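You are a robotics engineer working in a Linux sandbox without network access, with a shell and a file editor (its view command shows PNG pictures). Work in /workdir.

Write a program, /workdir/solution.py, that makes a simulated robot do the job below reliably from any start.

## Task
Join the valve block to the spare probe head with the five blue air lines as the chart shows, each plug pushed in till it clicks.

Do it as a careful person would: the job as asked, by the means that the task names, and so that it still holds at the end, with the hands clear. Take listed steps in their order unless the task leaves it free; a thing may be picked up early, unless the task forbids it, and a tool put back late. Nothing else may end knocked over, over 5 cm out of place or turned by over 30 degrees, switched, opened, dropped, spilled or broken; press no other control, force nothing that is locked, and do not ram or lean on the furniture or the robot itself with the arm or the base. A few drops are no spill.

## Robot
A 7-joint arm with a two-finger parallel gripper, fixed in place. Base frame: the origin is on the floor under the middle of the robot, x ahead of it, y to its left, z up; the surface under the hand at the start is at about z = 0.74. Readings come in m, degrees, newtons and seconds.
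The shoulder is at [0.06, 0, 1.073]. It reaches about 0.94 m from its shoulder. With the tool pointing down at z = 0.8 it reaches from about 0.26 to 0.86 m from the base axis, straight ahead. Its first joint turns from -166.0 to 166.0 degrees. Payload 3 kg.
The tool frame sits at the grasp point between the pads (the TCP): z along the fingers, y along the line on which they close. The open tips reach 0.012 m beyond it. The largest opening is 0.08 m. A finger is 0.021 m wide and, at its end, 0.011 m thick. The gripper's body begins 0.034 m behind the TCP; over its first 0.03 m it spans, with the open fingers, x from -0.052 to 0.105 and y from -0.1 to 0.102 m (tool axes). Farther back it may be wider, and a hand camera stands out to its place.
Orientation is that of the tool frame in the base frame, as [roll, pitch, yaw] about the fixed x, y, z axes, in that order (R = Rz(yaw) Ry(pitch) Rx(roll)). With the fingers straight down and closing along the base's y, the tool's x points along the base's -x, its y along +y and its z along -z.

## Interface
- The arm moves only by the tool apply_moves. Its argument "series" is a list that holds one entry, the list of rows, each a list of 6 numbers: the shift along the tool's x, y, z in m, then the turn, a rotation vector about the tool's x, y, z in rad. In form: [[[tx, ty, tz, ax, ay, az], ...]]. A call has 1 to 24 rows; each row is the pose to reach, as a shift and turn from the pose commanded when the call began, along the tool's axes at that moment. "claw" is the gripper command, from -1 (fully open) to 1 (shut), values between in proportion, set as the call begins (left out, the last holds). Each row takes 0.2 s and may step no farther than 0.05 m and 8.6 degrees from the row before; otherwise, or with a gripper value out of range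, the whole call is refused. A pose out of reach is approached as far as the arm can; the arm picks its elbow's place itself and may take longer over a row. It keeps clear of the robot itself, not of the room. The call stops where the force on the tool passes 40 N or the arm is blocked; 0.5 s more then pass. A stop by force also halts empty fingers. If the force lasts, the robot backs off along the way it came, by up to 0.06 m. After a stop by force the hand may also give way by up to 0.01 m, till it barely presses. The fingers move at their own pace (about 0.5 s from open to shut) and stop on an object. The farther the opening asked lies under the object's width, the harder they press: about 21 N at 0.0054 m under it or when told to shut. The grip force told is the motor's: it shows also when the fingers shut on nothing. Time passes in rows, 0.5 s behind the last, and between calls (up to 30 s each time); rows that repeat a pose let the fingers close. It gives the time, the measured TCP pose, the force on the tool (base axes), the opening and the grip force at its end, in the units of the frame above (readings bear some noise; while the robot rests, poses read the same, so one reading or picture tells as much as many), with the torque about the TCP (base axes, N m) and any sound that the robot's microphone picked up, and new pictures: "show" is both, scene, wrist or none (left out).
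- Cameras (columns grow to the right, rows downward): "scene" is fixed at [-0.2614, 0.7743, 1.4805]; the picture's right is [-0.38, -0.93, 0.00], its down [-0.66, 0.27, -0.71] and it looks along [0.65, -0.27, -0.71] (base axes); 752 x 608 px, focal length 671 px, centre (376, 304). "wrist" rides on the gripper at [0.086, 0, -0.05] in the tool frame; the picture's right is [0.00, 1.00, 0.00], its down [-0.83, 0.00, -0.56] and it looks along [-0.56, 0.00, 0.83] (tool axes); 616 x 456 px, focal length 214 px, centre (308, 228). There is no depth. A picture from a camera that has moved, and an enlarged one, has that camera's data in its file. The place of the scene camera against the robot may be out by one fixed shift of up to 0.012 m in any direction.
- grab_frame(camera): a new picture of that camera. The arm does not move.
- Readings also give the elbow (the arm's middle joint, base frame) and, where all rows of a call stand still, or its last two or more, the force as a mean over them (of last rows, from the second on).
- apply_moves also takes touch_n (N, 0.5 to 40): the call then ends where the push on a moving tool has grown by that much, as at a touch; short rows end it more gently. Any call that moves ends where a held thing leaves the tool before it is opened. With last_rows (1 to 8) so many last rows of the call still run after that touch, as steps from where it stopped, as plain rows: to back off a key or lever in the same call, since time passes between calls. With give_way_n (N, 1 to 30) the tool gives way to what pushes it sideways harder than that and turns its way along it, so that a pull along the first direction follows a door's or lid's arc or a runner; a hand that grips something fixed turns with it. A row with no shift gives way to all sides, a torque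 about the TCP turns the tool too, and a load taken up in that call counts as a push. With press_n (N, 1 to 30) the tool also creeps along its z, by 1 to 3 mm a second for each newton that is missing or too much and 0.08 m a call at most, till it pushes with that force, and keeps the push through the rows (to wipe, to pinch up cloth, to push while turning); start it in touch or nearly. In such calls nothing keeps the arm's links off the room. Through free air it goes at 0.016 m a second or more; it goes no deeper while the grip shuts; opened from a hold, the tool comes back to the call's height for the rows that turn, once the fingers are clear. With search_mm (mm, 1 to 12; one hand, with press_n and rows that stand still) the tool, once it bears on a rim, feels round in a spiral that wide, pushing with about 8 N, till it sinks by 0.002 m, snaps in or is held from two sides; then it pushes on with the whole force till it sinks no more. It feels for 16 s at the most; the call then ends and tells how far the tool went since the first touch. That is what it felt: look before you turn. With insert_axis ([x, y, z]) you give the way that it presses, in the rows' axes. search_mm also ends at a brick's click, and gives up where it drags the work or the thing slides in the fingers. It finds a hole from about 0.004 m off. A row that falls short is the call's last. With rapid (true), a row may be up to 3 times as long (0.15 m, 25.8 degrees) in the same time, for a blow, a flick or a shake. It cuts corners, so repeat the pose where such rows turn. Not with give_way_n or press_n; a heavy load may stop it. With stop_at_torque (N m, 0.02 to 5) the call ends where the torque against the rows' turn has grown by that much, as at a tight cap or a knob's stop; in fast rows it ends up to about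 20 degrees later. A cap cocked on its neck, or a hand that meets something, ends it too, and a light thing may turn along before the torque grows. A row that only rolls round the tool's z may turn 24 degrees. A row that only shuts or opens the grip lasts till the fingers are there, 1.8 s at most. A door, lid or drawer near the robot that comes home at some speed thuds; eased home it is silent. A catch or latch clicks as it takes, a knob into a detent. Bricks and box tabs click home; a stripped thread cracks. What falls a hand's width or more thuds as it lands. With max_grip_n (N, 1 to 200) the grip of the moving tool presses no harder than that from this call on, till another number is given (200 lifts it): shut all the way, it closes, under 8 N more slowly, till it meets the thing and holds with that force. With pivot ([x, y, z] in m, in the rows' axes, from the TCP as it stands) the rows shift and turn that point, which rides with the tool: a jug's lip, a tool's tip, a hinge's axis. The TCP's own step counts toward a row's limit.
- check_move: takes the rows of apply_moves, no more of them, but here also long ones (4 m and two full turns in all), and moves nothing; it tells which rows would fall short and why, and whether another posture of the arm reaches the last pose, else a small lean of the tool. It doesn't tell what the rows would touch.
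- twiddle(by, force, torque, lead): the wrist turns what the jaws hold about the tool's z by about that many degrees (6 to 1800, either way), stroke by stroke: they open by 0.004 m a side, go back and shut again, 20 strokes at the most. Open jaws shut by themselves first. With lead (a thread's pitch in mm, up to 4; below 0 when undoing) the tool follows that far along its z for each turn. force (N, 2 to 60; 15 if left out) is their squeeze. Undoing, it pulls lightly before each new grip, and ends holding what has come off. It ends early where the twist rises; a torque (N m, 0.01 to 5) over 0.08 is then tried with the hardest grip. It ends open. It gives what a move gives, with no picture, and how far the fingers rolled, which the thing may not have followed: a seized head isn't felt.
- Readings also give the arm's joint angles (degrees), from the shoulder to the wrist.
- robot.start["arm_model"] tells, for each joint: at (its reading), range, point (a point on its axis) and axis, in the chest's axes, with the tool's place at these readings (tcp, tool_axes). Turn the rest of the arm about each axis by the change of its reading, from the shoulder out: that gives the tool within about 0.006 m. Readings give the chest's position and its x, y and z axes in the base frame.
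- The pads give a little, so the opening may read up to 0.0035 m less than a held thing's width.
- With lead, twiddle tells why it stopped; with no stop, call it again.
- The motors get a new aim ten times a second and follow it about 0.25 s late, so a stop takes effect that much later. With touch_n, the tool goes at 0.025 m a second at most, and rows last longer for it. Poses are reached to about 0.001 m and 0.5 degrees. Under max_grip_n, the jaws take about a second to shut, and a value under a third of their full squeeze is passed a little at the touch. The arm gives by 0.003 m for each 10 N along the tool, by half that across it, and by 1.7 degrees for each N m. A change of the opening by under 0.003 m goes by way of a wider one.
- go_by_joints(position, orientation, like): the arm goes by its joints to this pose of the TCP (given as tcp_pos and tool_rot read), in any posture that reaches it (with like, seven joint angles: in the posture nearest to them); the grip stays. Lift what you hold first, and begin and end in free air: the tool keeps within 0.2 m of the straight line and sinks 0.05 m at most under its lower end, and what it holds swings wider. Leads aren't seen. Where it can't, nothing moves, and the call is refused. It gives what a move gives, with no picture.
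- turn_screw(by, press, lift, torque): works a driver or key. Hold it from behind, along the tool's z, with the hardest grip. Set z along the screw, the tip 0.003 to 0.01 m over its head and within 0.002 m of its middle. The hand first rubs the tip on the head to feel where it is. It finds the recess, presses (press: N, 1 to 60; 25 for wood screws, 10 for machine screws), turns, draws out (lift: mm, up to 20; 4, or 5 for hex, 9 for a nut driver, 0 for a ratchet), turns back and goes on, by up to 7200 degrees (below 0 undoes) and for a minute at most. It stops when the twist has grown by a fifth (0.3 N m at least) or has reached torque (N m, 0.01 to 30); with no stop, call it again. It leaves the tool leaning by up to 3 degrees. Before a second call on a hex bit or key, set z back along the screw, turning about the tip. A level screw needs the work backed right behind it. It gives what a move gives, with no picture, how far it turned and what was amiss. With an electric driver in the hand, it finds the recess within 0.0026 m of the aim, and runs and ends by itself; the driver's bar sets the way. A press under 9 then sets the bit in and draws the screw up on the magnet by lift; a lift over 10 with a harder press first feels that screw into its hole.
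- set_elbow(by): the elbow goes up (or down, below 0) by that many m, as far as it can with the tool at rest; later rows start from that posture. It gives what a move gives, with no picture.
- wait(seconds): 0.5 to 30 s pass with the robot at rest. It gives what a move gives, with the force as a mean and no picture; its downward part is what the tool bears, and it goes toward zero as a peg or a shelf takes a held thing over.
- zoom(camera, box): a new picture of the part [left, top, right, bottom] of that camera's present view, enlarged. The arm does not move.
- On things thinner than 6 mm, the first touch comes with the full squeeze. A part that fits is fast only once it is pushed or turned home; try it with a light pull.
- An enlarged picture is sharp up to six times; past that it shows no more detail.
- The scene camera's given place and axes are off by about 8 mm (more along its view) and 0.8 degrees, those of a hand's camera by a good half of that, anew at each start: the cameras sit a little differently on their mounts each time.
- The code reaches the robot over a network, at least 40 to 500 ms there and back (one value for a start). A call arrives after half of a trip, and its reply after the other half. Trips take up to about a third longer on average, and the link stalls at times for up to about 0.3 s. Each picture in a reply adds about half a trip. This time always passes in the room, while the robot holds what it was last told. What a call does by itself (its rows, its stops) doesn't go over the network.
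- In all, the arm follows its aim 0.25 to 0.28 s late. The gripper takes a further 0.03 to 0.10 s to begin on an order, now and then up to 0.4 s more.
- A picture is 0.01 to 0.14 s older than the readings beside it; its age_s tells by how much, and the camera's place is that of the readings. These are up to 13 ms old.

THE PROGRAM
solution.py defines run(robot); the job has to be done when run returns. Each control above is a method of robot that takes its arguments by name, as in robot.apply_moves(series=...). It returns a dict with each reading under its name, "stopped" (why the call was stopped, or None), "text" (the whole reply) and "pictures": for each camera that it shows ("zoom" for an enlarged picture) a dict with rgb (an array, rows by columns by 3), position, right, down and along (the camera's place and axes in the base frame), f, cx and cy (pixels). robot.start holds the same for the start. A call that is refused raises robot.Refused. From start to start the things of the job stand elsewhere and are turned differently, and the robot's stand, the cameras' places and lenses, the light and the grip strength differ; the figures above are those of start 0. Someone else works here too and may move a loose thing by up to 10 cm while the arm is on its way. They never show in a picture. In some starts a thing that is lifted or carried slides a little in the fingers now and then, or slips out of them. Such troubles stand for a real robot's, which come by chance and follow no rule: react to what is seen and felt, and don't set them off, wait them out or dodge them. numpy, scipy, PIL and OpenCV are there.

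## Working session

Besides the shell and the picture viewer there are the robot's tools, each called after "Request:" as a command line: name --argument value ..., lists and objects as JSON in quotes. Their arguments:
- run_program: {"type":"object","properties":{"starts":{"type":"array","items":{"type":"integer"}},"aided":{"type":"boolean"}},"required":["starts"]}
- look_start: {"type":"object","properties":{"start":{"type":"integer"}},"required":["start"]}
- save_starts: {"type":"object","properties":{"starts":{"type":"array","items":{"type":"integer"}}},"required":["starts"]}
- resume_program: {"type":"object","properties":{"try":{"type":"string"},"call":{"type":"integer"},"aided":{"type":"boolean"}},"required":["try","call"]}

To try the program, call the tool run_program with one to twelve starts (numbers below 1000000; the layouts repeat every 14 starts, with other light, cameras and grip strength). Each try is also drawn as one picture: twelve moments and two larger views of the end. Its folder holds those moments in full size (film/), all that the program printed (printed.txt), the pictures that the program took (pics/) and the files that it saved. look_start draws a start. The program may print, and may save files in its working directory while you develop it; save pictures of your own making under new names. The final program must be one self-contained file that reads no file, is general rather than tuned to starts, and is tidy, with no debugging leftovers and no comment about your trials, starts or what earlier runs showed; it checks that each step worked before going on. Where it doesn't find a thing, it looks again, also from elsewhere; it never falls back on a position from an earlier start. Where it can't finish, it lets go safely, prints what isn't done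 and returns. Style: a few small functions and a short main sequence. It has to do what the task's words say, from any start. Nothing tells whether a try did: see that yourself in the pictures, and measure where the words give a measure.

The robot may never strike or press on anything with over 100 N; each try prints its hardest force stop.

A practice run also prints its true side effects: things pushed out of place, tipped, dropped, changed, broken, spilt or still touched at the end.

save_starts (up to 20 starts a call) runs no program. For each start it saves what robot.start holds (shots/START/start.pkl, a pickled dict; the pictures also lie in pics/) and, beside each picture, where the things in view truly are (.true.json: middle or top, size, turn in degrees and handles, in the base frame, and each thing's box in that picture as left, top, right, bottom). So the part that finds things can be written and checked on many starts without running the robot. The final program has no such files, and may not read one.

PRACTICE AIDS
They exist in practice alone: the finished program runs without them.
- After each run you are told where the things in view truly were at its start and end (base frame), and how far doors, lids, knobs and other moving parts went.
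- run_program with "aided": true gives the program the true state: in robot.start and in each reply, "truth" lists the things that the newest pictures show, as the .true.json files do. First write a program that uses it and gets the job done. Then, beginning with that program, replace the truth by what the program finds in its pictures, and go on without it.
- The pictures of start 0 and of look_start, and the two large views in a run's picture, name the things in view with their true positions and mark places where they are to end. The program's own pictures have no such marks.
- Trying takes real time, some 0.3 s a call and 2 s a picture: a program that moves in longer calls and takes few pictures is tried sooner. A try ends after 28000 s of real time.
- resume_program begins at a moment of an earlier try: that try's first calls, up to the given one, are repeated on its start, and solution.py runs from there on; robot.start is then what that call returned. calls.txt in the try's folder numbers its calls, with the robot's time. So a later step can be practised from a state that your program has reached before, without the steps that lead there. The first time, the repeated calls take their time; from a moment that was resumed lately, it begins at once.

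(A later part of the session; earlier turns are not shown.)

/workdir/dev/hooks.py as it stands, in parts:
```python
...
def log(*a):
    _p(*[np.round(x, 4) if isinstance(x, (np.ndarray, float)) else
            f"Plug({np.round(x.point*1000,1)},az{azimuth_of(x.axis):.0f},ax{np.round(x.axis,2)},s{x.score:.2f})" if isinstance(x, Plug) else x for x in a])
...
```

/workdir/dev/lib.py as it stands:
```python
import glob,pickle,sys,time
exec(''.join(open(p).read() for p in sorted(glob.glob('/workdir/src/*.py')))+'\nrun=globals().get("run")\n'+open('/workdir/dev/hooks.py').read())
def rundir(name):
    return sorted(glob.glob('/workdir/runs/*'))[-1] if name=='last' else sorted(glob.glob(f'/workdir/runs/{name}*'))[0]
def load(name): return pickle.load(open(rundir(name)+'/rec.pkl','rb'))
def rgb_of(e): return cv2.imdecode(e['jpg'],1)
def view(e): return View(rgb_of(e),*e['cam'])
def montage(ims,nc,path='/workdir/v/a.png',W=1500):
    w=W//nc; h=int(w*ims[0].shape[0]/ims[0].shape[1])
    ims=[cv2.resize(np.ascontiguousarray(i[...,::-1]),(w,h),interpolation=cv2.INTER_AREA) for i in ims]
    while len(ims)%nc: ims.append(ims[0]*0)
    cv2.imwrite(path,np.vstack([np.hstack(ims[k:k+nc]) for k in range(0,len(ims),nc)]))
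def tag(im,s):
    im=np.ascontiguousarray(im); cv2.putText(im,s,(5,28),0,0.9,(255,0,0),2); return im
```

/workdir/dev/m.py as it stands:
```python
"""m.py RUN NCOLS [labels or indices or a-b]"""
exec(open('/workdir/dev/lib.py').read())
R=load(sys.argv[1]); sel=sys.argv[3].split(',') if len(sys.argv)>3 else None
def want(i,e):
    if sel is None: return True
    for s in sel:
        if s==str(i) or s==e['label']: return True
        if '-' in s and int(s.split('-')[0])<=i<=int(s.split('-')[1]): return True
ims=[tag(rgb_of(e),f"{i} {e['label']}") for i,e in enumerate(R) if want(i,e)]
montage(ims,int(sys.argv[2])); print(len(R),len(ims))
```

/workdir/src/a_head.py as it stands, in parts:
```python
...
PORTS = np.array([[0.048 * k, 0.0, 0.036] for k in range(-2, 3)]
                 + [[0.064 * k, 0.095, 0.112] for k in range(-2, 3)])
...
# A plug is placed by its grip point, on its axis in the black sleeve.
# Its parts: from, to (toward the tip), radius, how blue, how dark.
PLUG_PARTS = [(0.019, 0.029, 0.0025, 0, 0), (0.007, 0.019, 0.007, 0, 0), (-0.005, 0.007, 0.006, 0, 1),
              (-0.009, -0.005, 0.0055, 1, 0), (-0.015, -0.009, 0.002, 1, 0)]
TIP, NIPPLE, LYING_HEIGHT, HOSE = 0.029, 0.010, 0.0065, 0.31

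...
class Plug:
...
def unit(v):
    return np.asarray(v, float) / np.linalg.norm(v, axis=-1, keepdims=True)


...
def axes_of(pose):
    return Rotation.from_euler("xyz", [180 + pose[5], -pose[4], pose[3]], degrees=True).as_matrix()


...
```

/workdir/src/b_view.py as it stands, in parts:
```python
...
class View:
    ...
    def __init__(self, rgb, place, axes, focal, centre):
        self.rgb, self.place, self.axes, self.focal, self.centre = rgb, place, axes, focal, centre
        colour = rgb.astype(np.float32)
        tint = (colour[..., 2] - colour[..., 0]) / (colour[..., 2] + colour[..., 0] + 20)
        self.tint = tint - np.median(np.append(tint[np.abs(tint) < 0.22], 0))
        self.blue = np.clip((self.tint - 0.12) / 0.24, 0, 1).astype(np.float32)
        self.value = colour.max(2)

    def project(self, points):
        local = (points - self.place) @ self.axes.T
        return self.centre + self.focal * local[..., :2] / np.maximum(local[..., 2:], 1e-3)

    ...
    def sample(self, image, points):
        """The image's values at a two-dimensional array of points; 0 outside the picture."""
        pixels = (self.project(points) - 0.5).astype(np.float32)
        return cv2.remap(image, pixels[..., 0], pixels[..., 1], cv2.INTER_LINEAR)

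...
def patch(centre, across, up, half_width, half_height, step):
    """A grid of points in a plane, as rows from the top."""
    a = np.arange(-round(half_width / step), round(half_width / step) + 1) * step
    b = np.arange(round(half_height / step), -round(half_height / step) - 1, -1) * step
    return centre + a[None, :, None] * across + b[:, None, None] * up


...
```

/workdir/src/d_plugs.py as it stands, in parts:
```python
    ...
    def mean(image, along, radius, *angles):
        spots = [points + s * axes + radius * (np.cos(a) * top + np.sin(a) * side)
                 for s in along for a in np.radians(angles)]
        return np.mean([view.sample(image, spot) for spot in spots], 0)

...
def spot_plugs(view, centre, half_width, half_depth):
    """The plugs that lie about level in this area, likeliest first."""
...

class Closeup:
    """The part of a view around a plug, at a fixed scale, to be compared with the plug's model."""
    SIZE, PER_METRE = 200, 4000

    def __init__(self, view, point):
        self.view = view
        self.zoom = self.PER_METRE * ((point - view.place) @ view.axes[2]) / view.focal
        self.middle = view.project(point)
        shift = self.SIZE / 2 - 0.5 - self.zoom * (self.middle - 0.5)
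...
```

```bash
cd /workdir && tail -n +14 runs/009_start10/log.txt | grep -v "<pic" | sed 's/ el / /; s/the commanded pose/cmd/; s/the force on the tool/force/' | cut -c1-260 | head -75; python dev/m.py last 4 scene
```

```text
pick Plug([-144.  -235.     6.5],az170,ax[-0.98  0.17  0.  ],s0.53)
  [22 take] [ -89.8 -173.1  105.1] [170  34   0] miss 1.8 0.4 F [-0.1  0.7  0.3] gap 25.4 q [66, 20, 29, 135, 100, 8, 48] 1.35
first Plug([-142.2 -235.2   10.6],az176,ax[-1.    0.07 -0.03],s0.79)
  [24 take] [-142.4 -234.7   63.6] [176  45   0] miss 1.9 0.4 F [-0.4  0.1 -0.3] gap 25.4 q [73, 27, 25, 132, 130, 20, 15] 1.32
both Plug([-142.3 -237.5    5. ],az179,ax[-1.    0.02 -0.08],s0.79)
  [25 take] [-141.9 -237.2   28.8] [179  45   0] miss 1.1 0.4 F [-0.1  0.5  0.1] gap 25.4 q [74, 32, 23, 130, 130, 22, 10] 1.3
  [27 take] [-141.  -237.2   15.5] [179  45   0] miss 1.6 0.4 F [1.  0.4 1.2] gap 25.4 q [75, 34, 22, 129, 131, 23, 8] 1.29 stops so far: 1, the hardest at 40 N stopped in row 5: force passed its limit at 40 N (the readings are from after the stop); cmd is now
  [28 open_to] [-141.2 -236.7   15.9] [179  45   0] miss 0.7 0.1 F [0.1 0.8 1.5] gap 10.8 q [75, 34, 22, 129, 131, 23, 8] 1.29 stops so far: 1, the hardest at 40 N
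held Plug([-6.9  0.   8.5],az0,ax[0.71 0.   0.71],s1.00)
  [34 run] [  88.8 -274.7  379.5] [-92  45   0] miss 1.0 0.2 F [-0.4  0.2  0.1] gap 10.8 q [53, -16, 15, 129, 22, 109, 22] 1.4 stops so far: 1, the hardest at 40 N
  [36 run] [  88.4 -274.7  379.5] [-92  45   0] miss 0.6 0.2 F [-0.   0.2 -0.4] gap 10.8 q [53, -16, 15, 129, 22, 109, 22] 1.4 stops so far: 1, the hardest at 40 N
  [42 run] [ 93.8 -58.8 140.4] [-91  20   0] miss 1.3 0.3 F [ 0.3  0.1 -0.4] gap 10.8 q [55, 19, 11, 121, 5, 58, 19] 1.35 stops so far: 1, the hardest at 40 N
  [45 run] [ 89.4  -8.9 126.1] [-122  -45    0] miss 1.0 0.2 F [-0.1  0.4  0. ] gap 10.7 q [132, 37, -62, 134, -53, 11, 118] 1.3 stops so far: 1, the hardest at 40 N
  [47 insert] [91.4 -9.1 78.1] [-122  -45    0] miss 1.2 0.2 F [-0.6  0.5 -0.5] gap 10.7 q [132, 49, -61, 134, -40, 2, 114] 1.25 stops so far: 1, the hardest at 40 N
  [48 insert] [90.2 -9.3 70.4] [-122  -45    0] miss 0.3 0.2 F [-0.1  0.3  0.5] gap 10.7 q [132, 51, -60, 134, -35, 1, 112] 1.24 stops so far: 1, the hardest at 40 N
  [50 insert] [90.3 -9.4 63.5] [-122  -45    0] miss 6.4 0.3 F [ 1.3  0.4 -2.9] gap 10.7 q [133, 54, -60, 135, -25, -1, 104] 1.22 stops so far: 1, the hardest at 40 N stopped in row 6: force changed by as much as was asked; cmd now lies on the row's line, as f
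depth [-0.0201  0.0921  2.6409]
  [62 insert] [ 89.8 -11.1  57.2] [-122  -46   -1] miss 6.6 1.0 F [-0.8 -0.7  7.3] gap 10.8 q [134, 56, -60, 135, -23, -3, 105] 1.21 the tool went since the first touch: [-0.0017, -0.0009, -0.0056] heard: snap stops so far: 1, the hardest at 40 N stopped in ro
depth [0.4723 1.8606 8.9409]
  [63 insert] [ 89.9 -11.1  57.9] [-122  -46   -1] miss 2.4 0.3 F [-0.4 -0.4 -9. ] gap 10.8 q [134, 56, -60, 136, -23, -3, 104] 1.21 stops so far: 1, the hardest at 40 N
  [66 open_to] [ 89.9 -11.   58.1] [-122  -46   -1] miss 2.0 0.4 F [-0.  -0.2 -0.2] gap 25.6 q [134, 56, -60, 135, -23, -2, 104] 1.22 stops so far: 1, the hardest at 40 N
  [69 insert] [ 42.9 -90.2 140.1] [-122  -46   -1] miss 1.3 0.1 F [ 0.1 -0.5 -0.3] gap 25.6 q [156, 36, -73, 144, -42, 14, 117] 1.31 stops so far: 1, the hardest at 40 N
  [72 run] [  89.3 -176.8  173.5] [-90  29   0] miss 0.8 0.3 F [-0.4  0.7 -0.4] gap 25.6 q [130, 10, -60, 135, 21, 69, 10] 1.38 stops so far: 1, the hardest at 40 N
Plug([  84.  -187.     6.5],az-110,ax[-0.34 -0.94  0.  ],s0.86)
  [74 take] [  32.5 -121.9  106.8] [-110   34    0] miss 0.9 0.3 F [ 0.3 -0.3  0.2] gap 25.6 q [115, 34, -48, 120, 48, 76, 12] 1.3 stops so far: 1, the hardest at 40 N
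first Plug([  83.6 -186.4    6.9],az-109,ax[-0.33 -0.94 -0.02],s0.89)
  [76 take] [  83.8 -186.9   61.8] [-109   45    0] miss 0.6 0.2 F [-0.1  0.6 -0.3] gap 25.6 q [111, 36, -46, 128, 50, 79, 2] 1.29 stops so far: 1, the hardest at 40 N
both Plug([  83.5 -186.4    7.2],az-110,ax[-0.34 -0.94 -0.01],s0.89)
  [78 take] [  83.1 -186.9   32.1] [-110   45    0] miss 0.7 0.2 F [ 0.1  0.4 -0.1] gap 25.6 q [108, 40, -42, 127, 53, 78, 0] 1.28 stops so far: 1, the hardest at 40 N
  [80 take] [  83.5 -185.9   19.2] [-110   45    0] miss 2.2 0.2 F [0.4 0.  1.7] gap 25.7 q [108, 42, -42, 126, 54, 78, -1] 1.27 stops so far: 1, the hardest at 40 N stopped in row 5: force changed by as much as was asked; cmd now lies on the row's line, as fa
  [81 open_to] [  84.3 -185.7   19.7] [-110   45    0] miss 0.9 0.0 F [1.6 1.  3.8] gap 10.7 q [108, 42, -42, 126, 54, 78, -1] 1.27 stops so far: 1, the hardest at 40 N
held Plug([-8.1  0.   9.5],az0,ax[0.71 0.   0.71],s1.00)
  [84 run] [  91.9 -140.   199.4] [-90  30   0] miss 0.6 0.2 F [-0.8 -0.5 -0.2] gap 10.7 q [125, 14, -59, 127, 22, 76, 7] 1.37 stops so far: 1, the hardest at 40 N
  [87 run] [ -0.1   2.5 211.2] [-90 -45   0] miss 0.9 0.2 F [-0.   0.1 -0.2] gap 10.7 q [142, 33, -64, 138, 8, -9, 38] 1.32 stops so far: 1, the hardest at 40 N
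  [88 run] [  0.6  82.2 191.5] [-90 -45   0] miss 0.9 0.2 F [-0.2 -0.8  0.9] gap 10.7 q [120, 38, -49, 124, 5, -8, 37] 1.29 stops so far: 1, the hardest at 40 N
  [90 insert] [  0.2  82.4 153.9] [-90 -45   0] miss 0.3 0.2 F [0.8 0.  0. ] gap 10.7 q [116, 42, -45, 123, 6, -11, 38] 1.27 stops so far: 1, the hardest at 40 N
  [91 insert] [  0.4  82.5 145.9] [-90 -45   0] miss 0.5 0.2 F [-0.1  0.2 -0.1] gap 10.7 q [116, 43, -44, 122, 6, -12, 38] 1.27 stops so far: 1, the hardest at 40 N
  [93 insert] [  0.   82.6 142.6] [-90 -45   0] miss 9.5 0.2 F [0.8 0.2 1.7] gap 10.7 q [116, 43, -44, 122, 6, -12, 38] 1.26 stops so far: 1, the hardest at 40 N stopped in row 5: force changed by as much as was asked; cmd now lies on the row's line, as far al
depth [-0.0312 -0.1921 -0.4773]
  [97 insert] [ -0.6  83.6 135.7] [-90 -46   0] miss 7.0 1.2 F [-0.2  0.2  7.5] gap 10.6 q [116, 45, -44, 122, 7, -14, 39] 1.25 the tool went since the first touch: [0.0005, 0.001, -0.0066] stops so far: 1, the hardest at 40 N stopped in row 6: it sank and bea
depth [ 0.5359 -1.1812  6.4227]
  [98 insert] [ -0.5  83.4 135.7] [-90 -47   0] miss 4.0 0.3 F [ 1.  -1.4  8.2] gap 10.6 q [116, 46, -44, 122, 7, -14, 39] 1.25 stops so far: 1, the hardest at 40 N
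depth [ 0.4649 -0.9692  6.4227]
  [100 insert] [ -0.3  83.6 133.2] [-90 -47  -1] miss 5.1 0.4 F [ 1.3 -1.6 10.5] gap 10.6 q [116, 46, -44, 122, 7, -15, 39] 1.25 heard: snap stops so far: 1, the hardest at 40 N
depth [ 0.3237 -1.1108  8.9227]
  [101 insert] [ -0.5  83.7 133.2] [-90 -46   0] miss 0.4 0.1 F [0.2 0.3 2.3] gap 10.6 q [116, 46, -44, 122, 7, -14, 39] 1.25 stops so far: 1, the hardest at 40 N
  [102 open_to] [ -0.3  83.6 132.4] [-90 -46   0] miss 1.2 0.0 F [0.  0.1 0.5] gap 25.6 q [115, 46, -44, 122, 7, -14, 39] 1.25 stops so far: 1, the hardest at 40 N
  [105 insert] [  0.3  -8.3 213.8] [-90 -46   0] miss 0.8 0.1 F [-0.8 -0.9  0.2] gap 25.6 q [145, 34, -66, 140, 13, -10, 35] 1.32 stops so far: 1, the hardest at 40 N
  [109 run] [  -0.2 -150.8  300.1] [-90 -10   0] miss 0.8 0.1 F [1.  0.1 0.5] gap 25.6 q [135, -21, -49, 140, -30, 50, 60] 1.39 stops so far: 1, the hardest at 40 N
  [112 survey] [ -0.7 -68.6 212.1] [-90  16   0] miss 1.4 0.1 F [0.6 0.6 0.6] gap 79.6 q [124, 24, -53, 114, 28, 69, 12] 1.34 stops so far: 1, the hardest at 40 N
pick Plug([-197.  -193.     6.5],az170,ax[-0.98  0.17  0.  ],s0.55)
  [117 take] [-142.4 -131.6  106.2] [170  34   0] miss 0.6 0.5 F [0.4 0.  0.1] gap 26.2 q [135, 32, -44, 126, 100, 34, 68] 1.31 stops so far: 1, the hardest at 40 N
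first Plug([-195.2 -193.1   11.5],az175,ax[-1.    0.08 -0.03],s0.78)
  [119 take] [-195.5 -193.3   65.8] [175  45   0] miss 0.6 0.2 F [-0.9  0.8  0.2] gap 26.2 q [136, 36, -38, 125, 123, 40, 48] 1.29 stops so far: 1, the hardest at 40 N
both Plug([-195.3 -195.7    5.3],az178,ax[-1.    0.04 -0.07],s0.78)
  [120 take] [-195.  -195.6   29.5] [178  45   0] miss 0.7 0.2 F [ 0.2  0.1 -0.4] gap 26.2 q [134, 42, -35, 123, 125, 44, 44] 1.26 stops so far: 1, the hardest at 40 N
  [122 take] [-195.1 -195.9   15.5] [178  45   0] miss 0.5 0.1 F [-0.4 -0.8  0.7] gap 26.2 q [134, 44, -35, 122, 127, 45, 43] 1.25 stops so far: 1, the hardest at 40 N
  [124 open_to] [-194.8 -195.9   16. ] [178  45   0] miss 1.0 0.1 F [ 0.8 -0.2  1.7] gap 11.1 q [134, 44, -35, 122, 127, 45, 43] 1.26 stops so far: 1, the hardest at 40 N
held Plug([-7.2  0.   8. ],az0,ax[0.71 0.   0.71],s1.00)
  [129 run] [ 104.5 -273.1  379.9] [-79  45   0] miss 0.7 0.4 F [ 0.  -0.1 -0.8] gap 11.0 q [134, -26, -54, 128, 2, 108, 34] 1.37 stops so far: 1, the hardest at 40 N
  [130 run] [ 103.1 -273.5  379.8] [-79  45   0] miss 1.0 0.4 F [ 0.4 -0.6 -1.1] gap 11.0 q [134, -26, -54, 128, 2, 108, 34] 1.38 stops so far: 1, the hardest at 40 N
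  [133 run] [ 103.1 -273.5  379.8] [-79  45   0] miss 0.9 0.4 F [-0.1  0.  -0.3] gap 11.0 q [134, -26, -54, 128, 2, 108, 34] 1.38 stops so far: 1, the hardest at 40 N
  [138 run] [ 60.  -58.5 140.6] [-78  20   0] miss 0.6 0.2 F [-0.1 -0.1 -0.3] gap 11.0 q [120, 35, -55, 115, 34, 69, -10] 1.31 stops so far: 1, the hardest at 40 N
  [141 run] [ 43.8 -10.1 126.1] [-109  -45    0] miss 1.0 0.1 F [-0.1  0.1 -0.7] gap 11.0 q [142, 51, -58, 136, 38, -4, 38] 1.24 stops so far: 1, the hardest at 40 N
  [143 insert] [ 44.5 -10.6  77.8] [-109  -45    0] miss 0.5 0.1 F [ 0.4 -0.1 -0.5] gap 11.0 q [136, 55, -50, 133, 39, -8, 40] 1.21 stops so far: 1, the hardest at 40 N
  [145 insert] [ 44.  -10.3  69. ] [-109  -45    0] miss 0.8 0.1 F [-0.1  0.2  0.2] gap 11.0 q [135, 56, -49, 133, 39, -9, 40] 1.2 stops so far: 1, the hardest at 40 N
  [146 insert] [ 44.4 -10.2  66. ] [-109  -45    0] miss 9.5 0.1 F [-0.4 -1.3  0.4] gap 11.0 q [135, 56, -48, 132, 39, -9, 40] 1.2 stops so far: 1, the hardest at 40 N stopped in row 4: force changed by as much as was asked; cmd now lies on the row's line, as 
depth [ 0.196   0.0146 -0.4839]
  [155 insert] [ 44.6 -11.5  57.9] [-108  -46    0] miss 8.2 0.8 F [-0.8 -1.3  7.4] gap 10.8 q [134, 57, -47, 132, 39, -12, 40] 1.2 the tool went since the first touch: [-0.0007, -0.0009, -0.0055] heard: snap stops so far: 1, the hardest at 40 N stopped in row
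depth [0.0528 1.2872 7.6161]
  [156 insert] [ 44.6 -11.5  58.5] [-108  -45    0] miss 2.6 0.3 F [-0.9 -0.7 -9. ] gap 10.7 q [133, 57, -47, 132, 39, -11, 40] 1.2 stops so far: 1, the hardest at 40 N
  [159 open_to] [ 44.5 -11.4  58.7] [-108  -46    0] miss 2.1 0.3 F [ 0.  -0.1 -0.1] gap 25.8 q [133, 57, -47, 132, 39, -11, 40] 1.2 stops so far: 1, the hardest at 40 N
  [162 insert] [ 35.1 -41.9  90.3] [-108  -46    0] miss 78.6 0.2 F [ 0.3 -0.1  0.5] gap 25.8 q [143, 53, -67, 138, -40, -8, 111] 1.24 out of reach, approached as far as the arm can: row 5 (row 5: the arm would meet the robot's body; short by 0.014 m and 0.0 d
46 14
```

View /workdir/v/a.png

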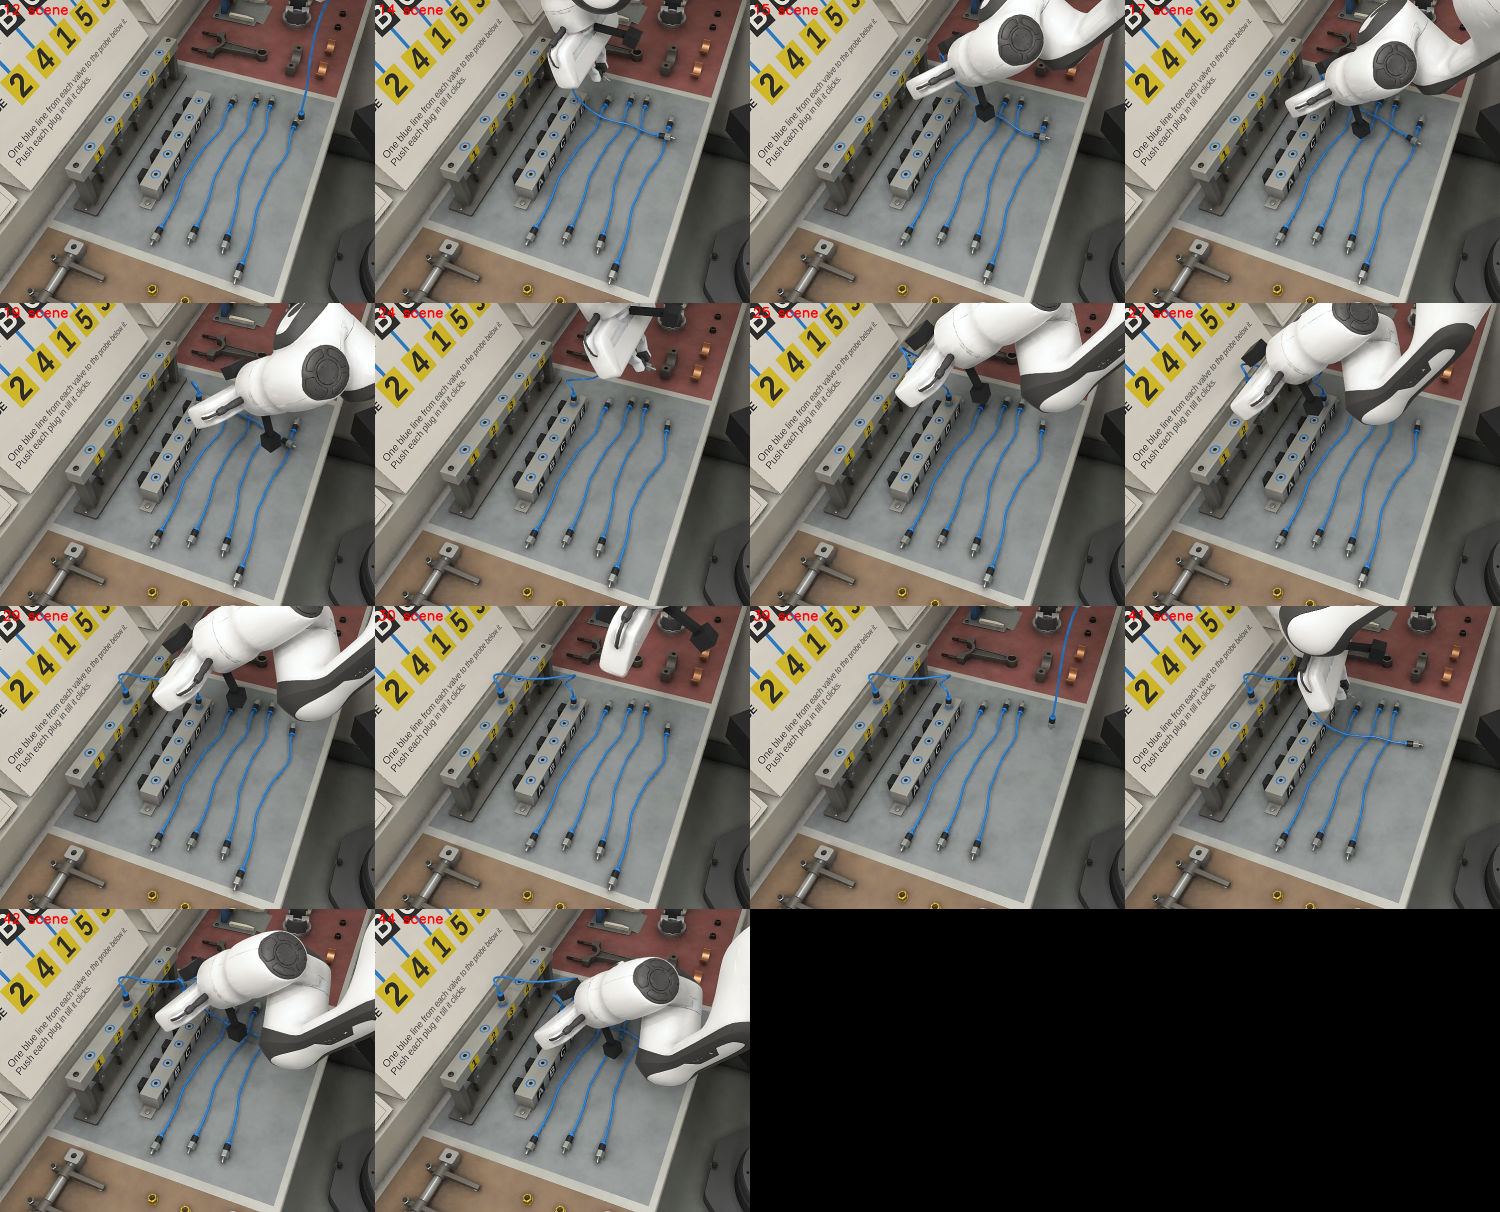

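```bash
cd /workdir && python dev/m.py last 4 9-11,13,16,18,20,22,23,26,28,31,33,35,43,45
```

```text
46 16
```

View /workdir/v/a.png

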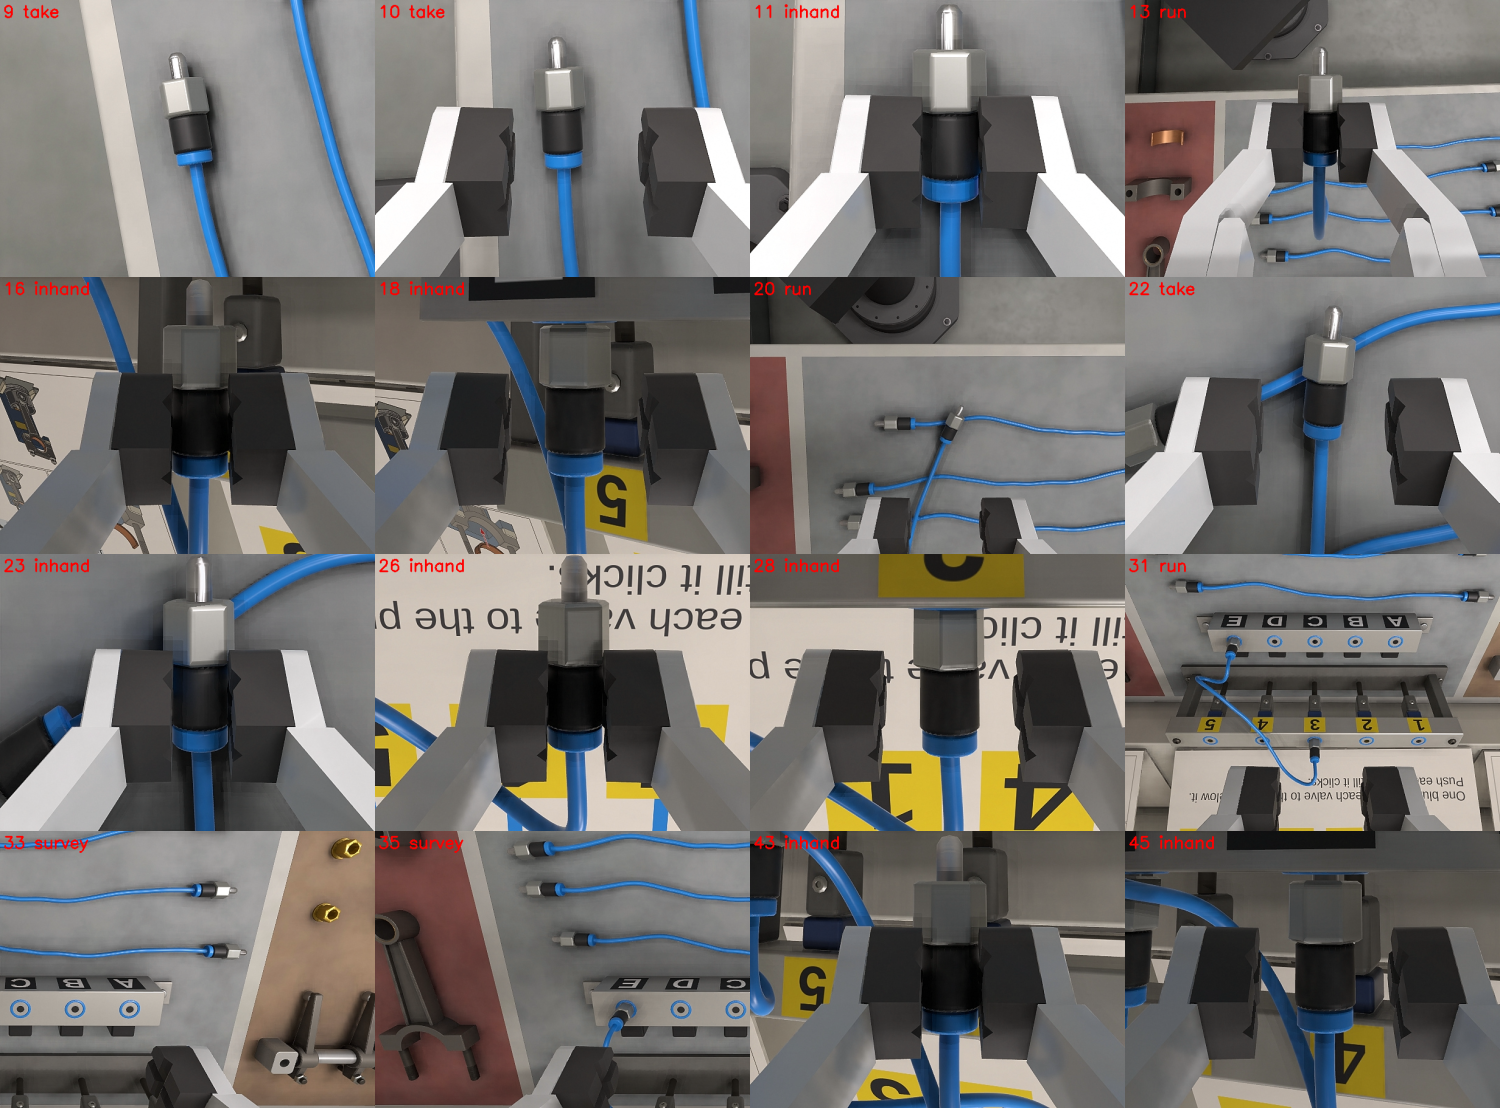

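```bash
cd /workdir && python - <<'E'
s=open('src/d_plugs.py').read()
s=s[:s.index('class Closeup')]+'''def outline(plug, view):
    """For each piece of the plug's outline, a few points on it and its outward direction."""
    eye = view.place - plug.point
    side = unit(np.cross(plug.axis, eye))
    top = np.cross(side, plug.axis)
    pieces, outward = [], []
    for _, along, radius, angles, way in OUTLINE:
        along, angles = np.linspace(*along, 7)[:, None], np.radians(np.linspace(*angles, 7))[:, None]
        facing = -1 if way < 0 and eye @ plug.axis < along[0] else 1
        pieces.append(plug.point + along * plug.axis + radius * (facing * np.cos(angles) * top + np.sin(angles) * side))
        outward.append(way * plug.axis if way else np.sign(angles[0]) * side)
    return np.array(pieces), np.array(outward)


def nearest_edges(view, plug, reach):
    """For each piece of the outline, the pixel of the edge found within reach, its normal and its strength."""
    pieces, outward = outline(plug, view)
    offsets = np.arange(-reach - 0.0008, reach + 0.0008, 0.00004)
    found = []
    for (kind, *_), points, way in zip(OUTLINE, pieces, outward):
        colour = view.sample(view.rgb, points[:, None] + offsets[:, None] * way).mean(0) / view.light
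        slope = ndimage.gaussian_filter1d(colour, 4, axis=0, order=1, mode="nearest") * 10
        edge = {"blue": slope[:, 0] - slope[:, 2], "dark": 1.5 * slope[:, 0], "metal": np.abs(slope[:, 0])}[kind]
        peaks = np.where(edge == ndimage.maximum_filter1d(edge, 5), edge, 0)
        k = np.argmax(np.sqrt(np.maximum(peaks, 0)) * np.exp(-(offsets / reach) ** 2 / 2))
        here, beside = (view.project(points + (offsets[k] + more) * way).mean(0) for more in (0, 0.001))
        found.append([*here, *(beside - here) / np.sum((beside - here) ** 2), np.clip(peaks[k] / 0.12, 0, 1)])
    return np.array(found)


def fit_plug(views, start, trust):
    """The plug's pose by its edges in the views; trust is how far its place and its axis may be off."""
    side = unit(np.cross(start.axis, views[0].place - start.point))
    tilts = np.array([side, np.cross(side, start.axis)])

    def posed(q):
        return Plug(start.point + q[:3], unit(start.axis + q[3:] @ tilts))

    def gaps(q):
        middles = np.vstack([view.project(outline(posed(q), view)[0]).mean(1) for view in views])
        return np.sum((middles - edges[:, :2]) * edges[:, 2:4], 1)

    q = np.zeros(5)
    for reach in (0.003, 0.0015, 0.0008, 0.0004):
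        edges = np.vstack([nearest_edges(view, posed(q), reach) for view in views])
        q = least_squares(lambda q: np.r_[edges[:, 4] * gaps(q) / (200 * reach), q / np.repeat(trust, (3, 2)) * 0.0004 / reach],
                          q, loss="cauchy", x_scale=[1e-3] * 3 + [0.05] * 2, max_nfev=12).x
    plug = posed(q)
    plug.score = np.mean(edges[:, 4] * (np.abs(gaps(q)) < 0.3))
    plug.gaps = gaps(q), edges[:, 4]  # dev
    return plug


'''
open('src/d_plugs.py','w').write(s)
s=open('src/a_head.py').read()
a=s.index("# Its parts: from"); b=s.index("TIP, NIPPLE")
s=s[:a]+'''# Pieces of its outline: what lies inside, from and to where along the axis, at which radius,
# from and to which angle off the line of sight, and whether it faces the tip, the hose or aside.
OUTLINE = ([(kind, along, radius, (angle, angle), 0) for angle in (-87, 87) for kind, along, radius in (
               ("blue", (-0.0082, -0.0062), 0.0055), ("dark", (-0.004, 0.0005), 0.006),
               ("dark", (0.0010, 0.0055), 0.006), ("metal", (0.022, 0.026), 0.0025))]
           + [("blue", (-0.005, -0.005), 0.006, (a - 10, a + 10), 1) for a in (-52, -26, 0, 26, 52)]
           + [("blue", (-0.009, -0.009), 0.0055, (a - 15, a + 15), -1) for a in (-50, 50)]
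           + [("dark", (0.007, 0.007), 0.0068, (-30, 30), 1), ("metal", (0.029, 0.029), 0.0004, (-90, 90), 1)])
'''+s[b:]
open('src/a_head.py','w').write(s)
s=open('src/b_view.py').read()
s=s.replace("        self.value = colour.max(2)\n","        self.value = colour.max(2)\n        self.light = np.percentile(self.value, 60)\n")
open('src/b_view.py','w').write(s)
E
cat > dev/t2.py <<'E'
exec(open('/workdir/dev/lib.py').read())
R=load('009'); ims=[]
def draw(v,p,s):
    im=cv2.resize(v.rgb,None,fx=2,fy=2,interpolation=cv2.INTER_CUBIC)
    for x,y in v.project(outline(p,v)[0]).reshape(-1,2): cv2.circle(im,(int(x*32-8),int(y*32-8)),16,(255,0,0),-1,cv2.LINE_AA,4)
    c=(2*v.project(p.point+0.01*p.axis)).astype(int); c=np.clip(c,[250,400],[980,512])
    return tag(im[c[1]-400:c[1]+400,c[0]-250:c[0]+250],s)
for i,port in ((18,4),(28,7),(45,3)):
    v=view(R[i]); p=Plug(PORTS[port]+(TIP-NIPPLE)*Z,-Z); q=fit_plug([v],p,(0.005,0.2)); log(i,q,np.round(q.gaps[0],2)); ims.append(draw(v,q,str(i)))
for a,b in ((9,10),(21,22),(36,37)):
    va,vb=view(R[a]),view(R[b]); c=spot_plugs(vb,np.r_[R[b]['pose'][:2],LYING_HEIGHT],0.02,0.02)[0]
    t=time.time(); q=fit_plug([va,vb],c,(0.005,0.2)); log(a,q,time.time()-t,'\n',np.round(q.gaps[0].reshape(2,-1),2),'\n',np.round(q.gaps[1].reshape(2,-1),1)); ims+=[draw(va,q,str(a)),draw(vb,q,str(b))]
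for i in (11,16,23,26,38,43):
    v=view(R[i]); P=R[i]['pose']; A=axes_of(P); p=Plug(P[:3]+A@[-0.007,0,0.007],A@unit([1,0,1])); q=fit_plug([v],p,(0.005,0.2))
    pt=(q.point-P[:3])@A; ax=q.axis@A
    log(i,'along,up,y',np.round([(pt[0]+pt[2])*707,(pt[0]-pt[2])*707,pt[1]*1000],1),'pitch',round(np.degrees(np.arctan2(ax[0],ax[2]))-45,1),round(q.score,2),np.round(q.gaps[0],2))
    if i in (11,16,26): ims.append(draw(v,q,str(i)))
montage(ims,6)
E
python dev/t2.py
```

```text
18 Plug([95.9 -1.4 55.9],az-169,ax[-0.12 -0.02 -0.99],s0.76) [-0.03  0.77  0.3   0.51 -0.98 -0.09  0.15  0.03 -0.02 -0.06  0.11  0.02  0.15  0.    0.02 -0.9  -0.  ]
28 Plug([ -0.4  94.  130.7],az-89,ax[ 0.   -0.07 -1.  ],s0.85) [ 0.04  0.05  0.05  0.05  0.1   0.11  0.15 -0.23 -0.01  0.03  0.02  0.43 -0.01 -0.03  0.01 -0.26 -0.03]
45 Plug([47.7 -1.7 56.7],az151,ax[-0.01  0.   -1.  ],s0.79) [ 0.14  0.    0.03  0.09  0.03  0.31  0.27 -0.19  0.02  0.1  -0.01  0.45  0.04 -0.    0.06 -0.1  -0.01]
9 Plug([-142.6 -237.7    5.7],az179,ax[-1.    0.02  0.02],s0.80) 0.9894 
 [[ 0.01 -0.01 -0.06  0.6   0.19  0.41  0.47  0.01  0.19  0.06 -0.01  0.04  0.15  0.13  0.05  0.07  0.75]
 [ 0.17  0.06  0.03  0.41 -0.06  0.06  0.18 -0.12  0.04  0.02 -0.02 -0.05  0.01  0.19  0.14 -0.08 -0.03]] 
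 [[1.  1.  1.  1.  1.  1.  0.8 0.9 1.  1.  1.  1.  1.  1.  1.  1.  1. ]
 [1.  1.  1.  1.  1.  1.  1.  0.2 1.  1.  1.  1.  1.  1.  1.  1.  0.2]]
21 Plug([  82.5 -187.     9.5],az-114,ax[-0.4  -0.9   0.17],s0.79) 1.0097 
 [[ 0.11  0.27  0.52  0.14  0.13  0.05  0.01  0.71 -0.01  0.01  0.01  0.05  0.15  0.21  0.12 -0.09  0.18]
 [ 0.07  0.45 -0.36  0.02  0.01  0.03 -0.03  0.03 -0.04  0.18  0.12  0.08  0.05  0.03  0.05 -0.19  0.23]] 
 [[1.  1.  1.  0.3 1.  1.  1.  1.  1.  1.  1.  1.  1.  1.  1.  1.  0.1]
 [1.  1.  0.9 0.2 1.  1.  1.  0.9 1.  1.  1.  1.  1.  1.  1.  1.  0.2]]
36 Plug([-195.3 -195.9    5.9],az178,ax[-1.    0.03 -0.01],s0.82) 1.0035 
 [[ 0.2   0.11  0.03  0.48  0.05  0.29  0.38  0.    0.08 -0.08 -0.12 -0.08 -0.01  0.44  0.45 -0.07  0.28]
 [ 0.11  0.03 -0.    0.48  0.06  0.1   0.21 -0.    0.04  0.05  0.05  0.05  0.    0.17  0.2   0.07  0.69]] 
 [[1.  1.  1.  1.  1.  1.  0.9 1.  1.  1.  1.  1.  1.  1.  1.  1.  1. ]
 [1.  1.  1.  1.  1.  1.  1.  1.  1.  1.  1.  1.  1.  1.  1.  1.  1. ]]
11 along,up,y [  2.4 -10.5   0.1] pitch 3.1 0.79 [-0.11  0.11  0.1   0.28  0.02 -0.32  0.1   0.49  0.01  0.01 -0.    0.04 -0.03 -0.03  0.04 -0.62 -0.01]
16 along,up,y [  2.5 -10.1   0.4] pitch 7.1 0.64 [-0.25  0.01 -0.12 -0.35  0.3  -0.08  0.01 -0.02  0.16  0.05 -0.07 -0.01  0.04  0.03  0.34 -0.98  0.  ]
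23 along,up,y [  2.1 -13.2  -0.2] pitch 5.0 0.78 [-0.17  0.25  0.56 -0.02  0.01 -0.44 -0.01  0.04 -0.04  0.03  0.    0.09 -0.   -0.    0.03 -0.31  0.01]
26 along,up,y [  3.4 -12.    0.2] pitch 11.7 0.57 [-0.48  0.03  0.3  -0.01  0.57  0.02  0.39 -0.3   0.21 -0.02  0.    0.02 -0.04 -0.02  0.4   0.36 -0.01]
38 along,up,y [ 2.  -8.9  0.6] pitch -0.4 0.71 [-0.06  0.02  0.02  0.01  0.3  -0.01 -0.44  0.24  0.12  0.05  0.04 -0.07 -0.21  0.01  0.38 -0.35  0.  ]
43 along,up,y [ 2.  -9.5  0.3] pitch 5.6 0.61 [-0.32  0.    0.05  0.05  0.35  0.03 -0.3   0.31  0.32  0.07 -0.01  0.   -0.07 -0.01  0.38 -0.83 -0.01]
```

View /workdir/v/a.png

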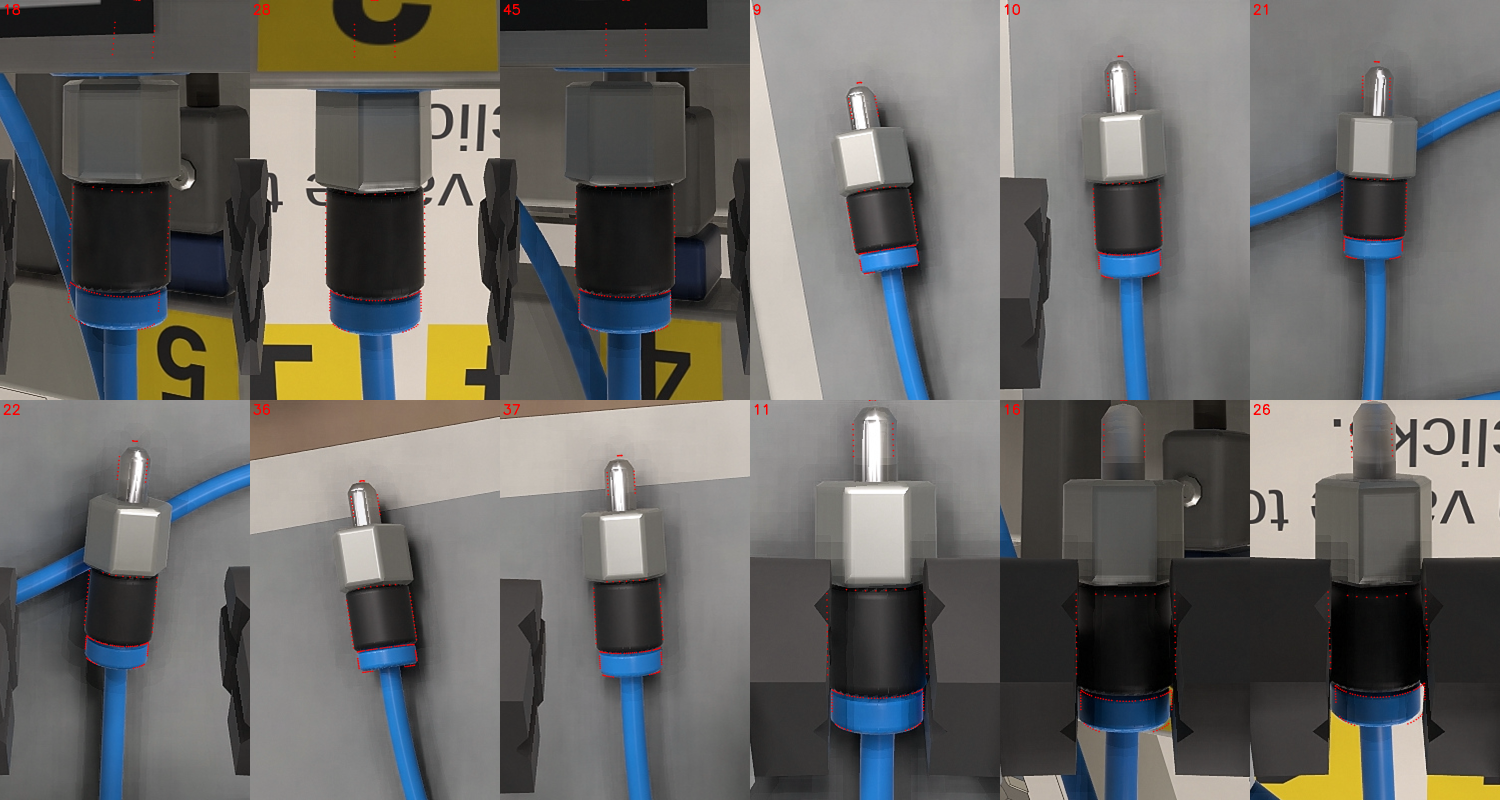

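```bash
cd /workdir && cat > dev/t3.py <<'E'
exec(open('/workdir/dev/lib.py').read())
R=load('008_start3'); v=view(R[2]); c=view(R[5])
a=v.sample(v.rgb,patch(np.array([0.0,0.08,0.1]),X,Z,0.2,0.025,0.0004))
b=c.sample(c.rgb,patch(np.array([0.05,0.23,0.197]),X,unit([0,0.63,1]),0.2,0.06,0.0004))
cv2.imwrite('v/a.png',np.vstack([a,b])[...,::-1])
for im in (a,b):
    f=im.astype(float); y=(f[...,0]-f[...,2])/(f[...,0]+f[...,2]+20)>0.3
    l,n=ndimage.label(y)
    for s in ndimage.find_objects(l):
        if s[0].stop-s[0].start>15: print([(round((k.start-m//2)*0.4,1),round((k.stop-m//2)*0.4,1)) for k,m in zip(s,im.shape)])
E
python dev/t3.py
```

```text
[(-8.4, 12.8), (115.2, 141.2)]
[(-8.0, 13.6), (-12.4, 13.2)]
[(-8.0, 13.2), (51.6, 77.2)]
[(-7.6, 14.0), (-76.0, -50.4)]
[(-7.2, 14.4), (-140.0, -114.4)]
[(-20.8, 30.0), (-168.4, -119.2)]
[(-20.8, 30.0), (-102.0, -53.6)]
[(-20.8, 30.0), (-36.0, 12.8)]
[(-20.8, 29.6), (30.0, 79.2)]
[(-20.8, 29.6), (96.0, 145.2)]
[(-6.4, 11.6), (-86.8, -74.4)]
```

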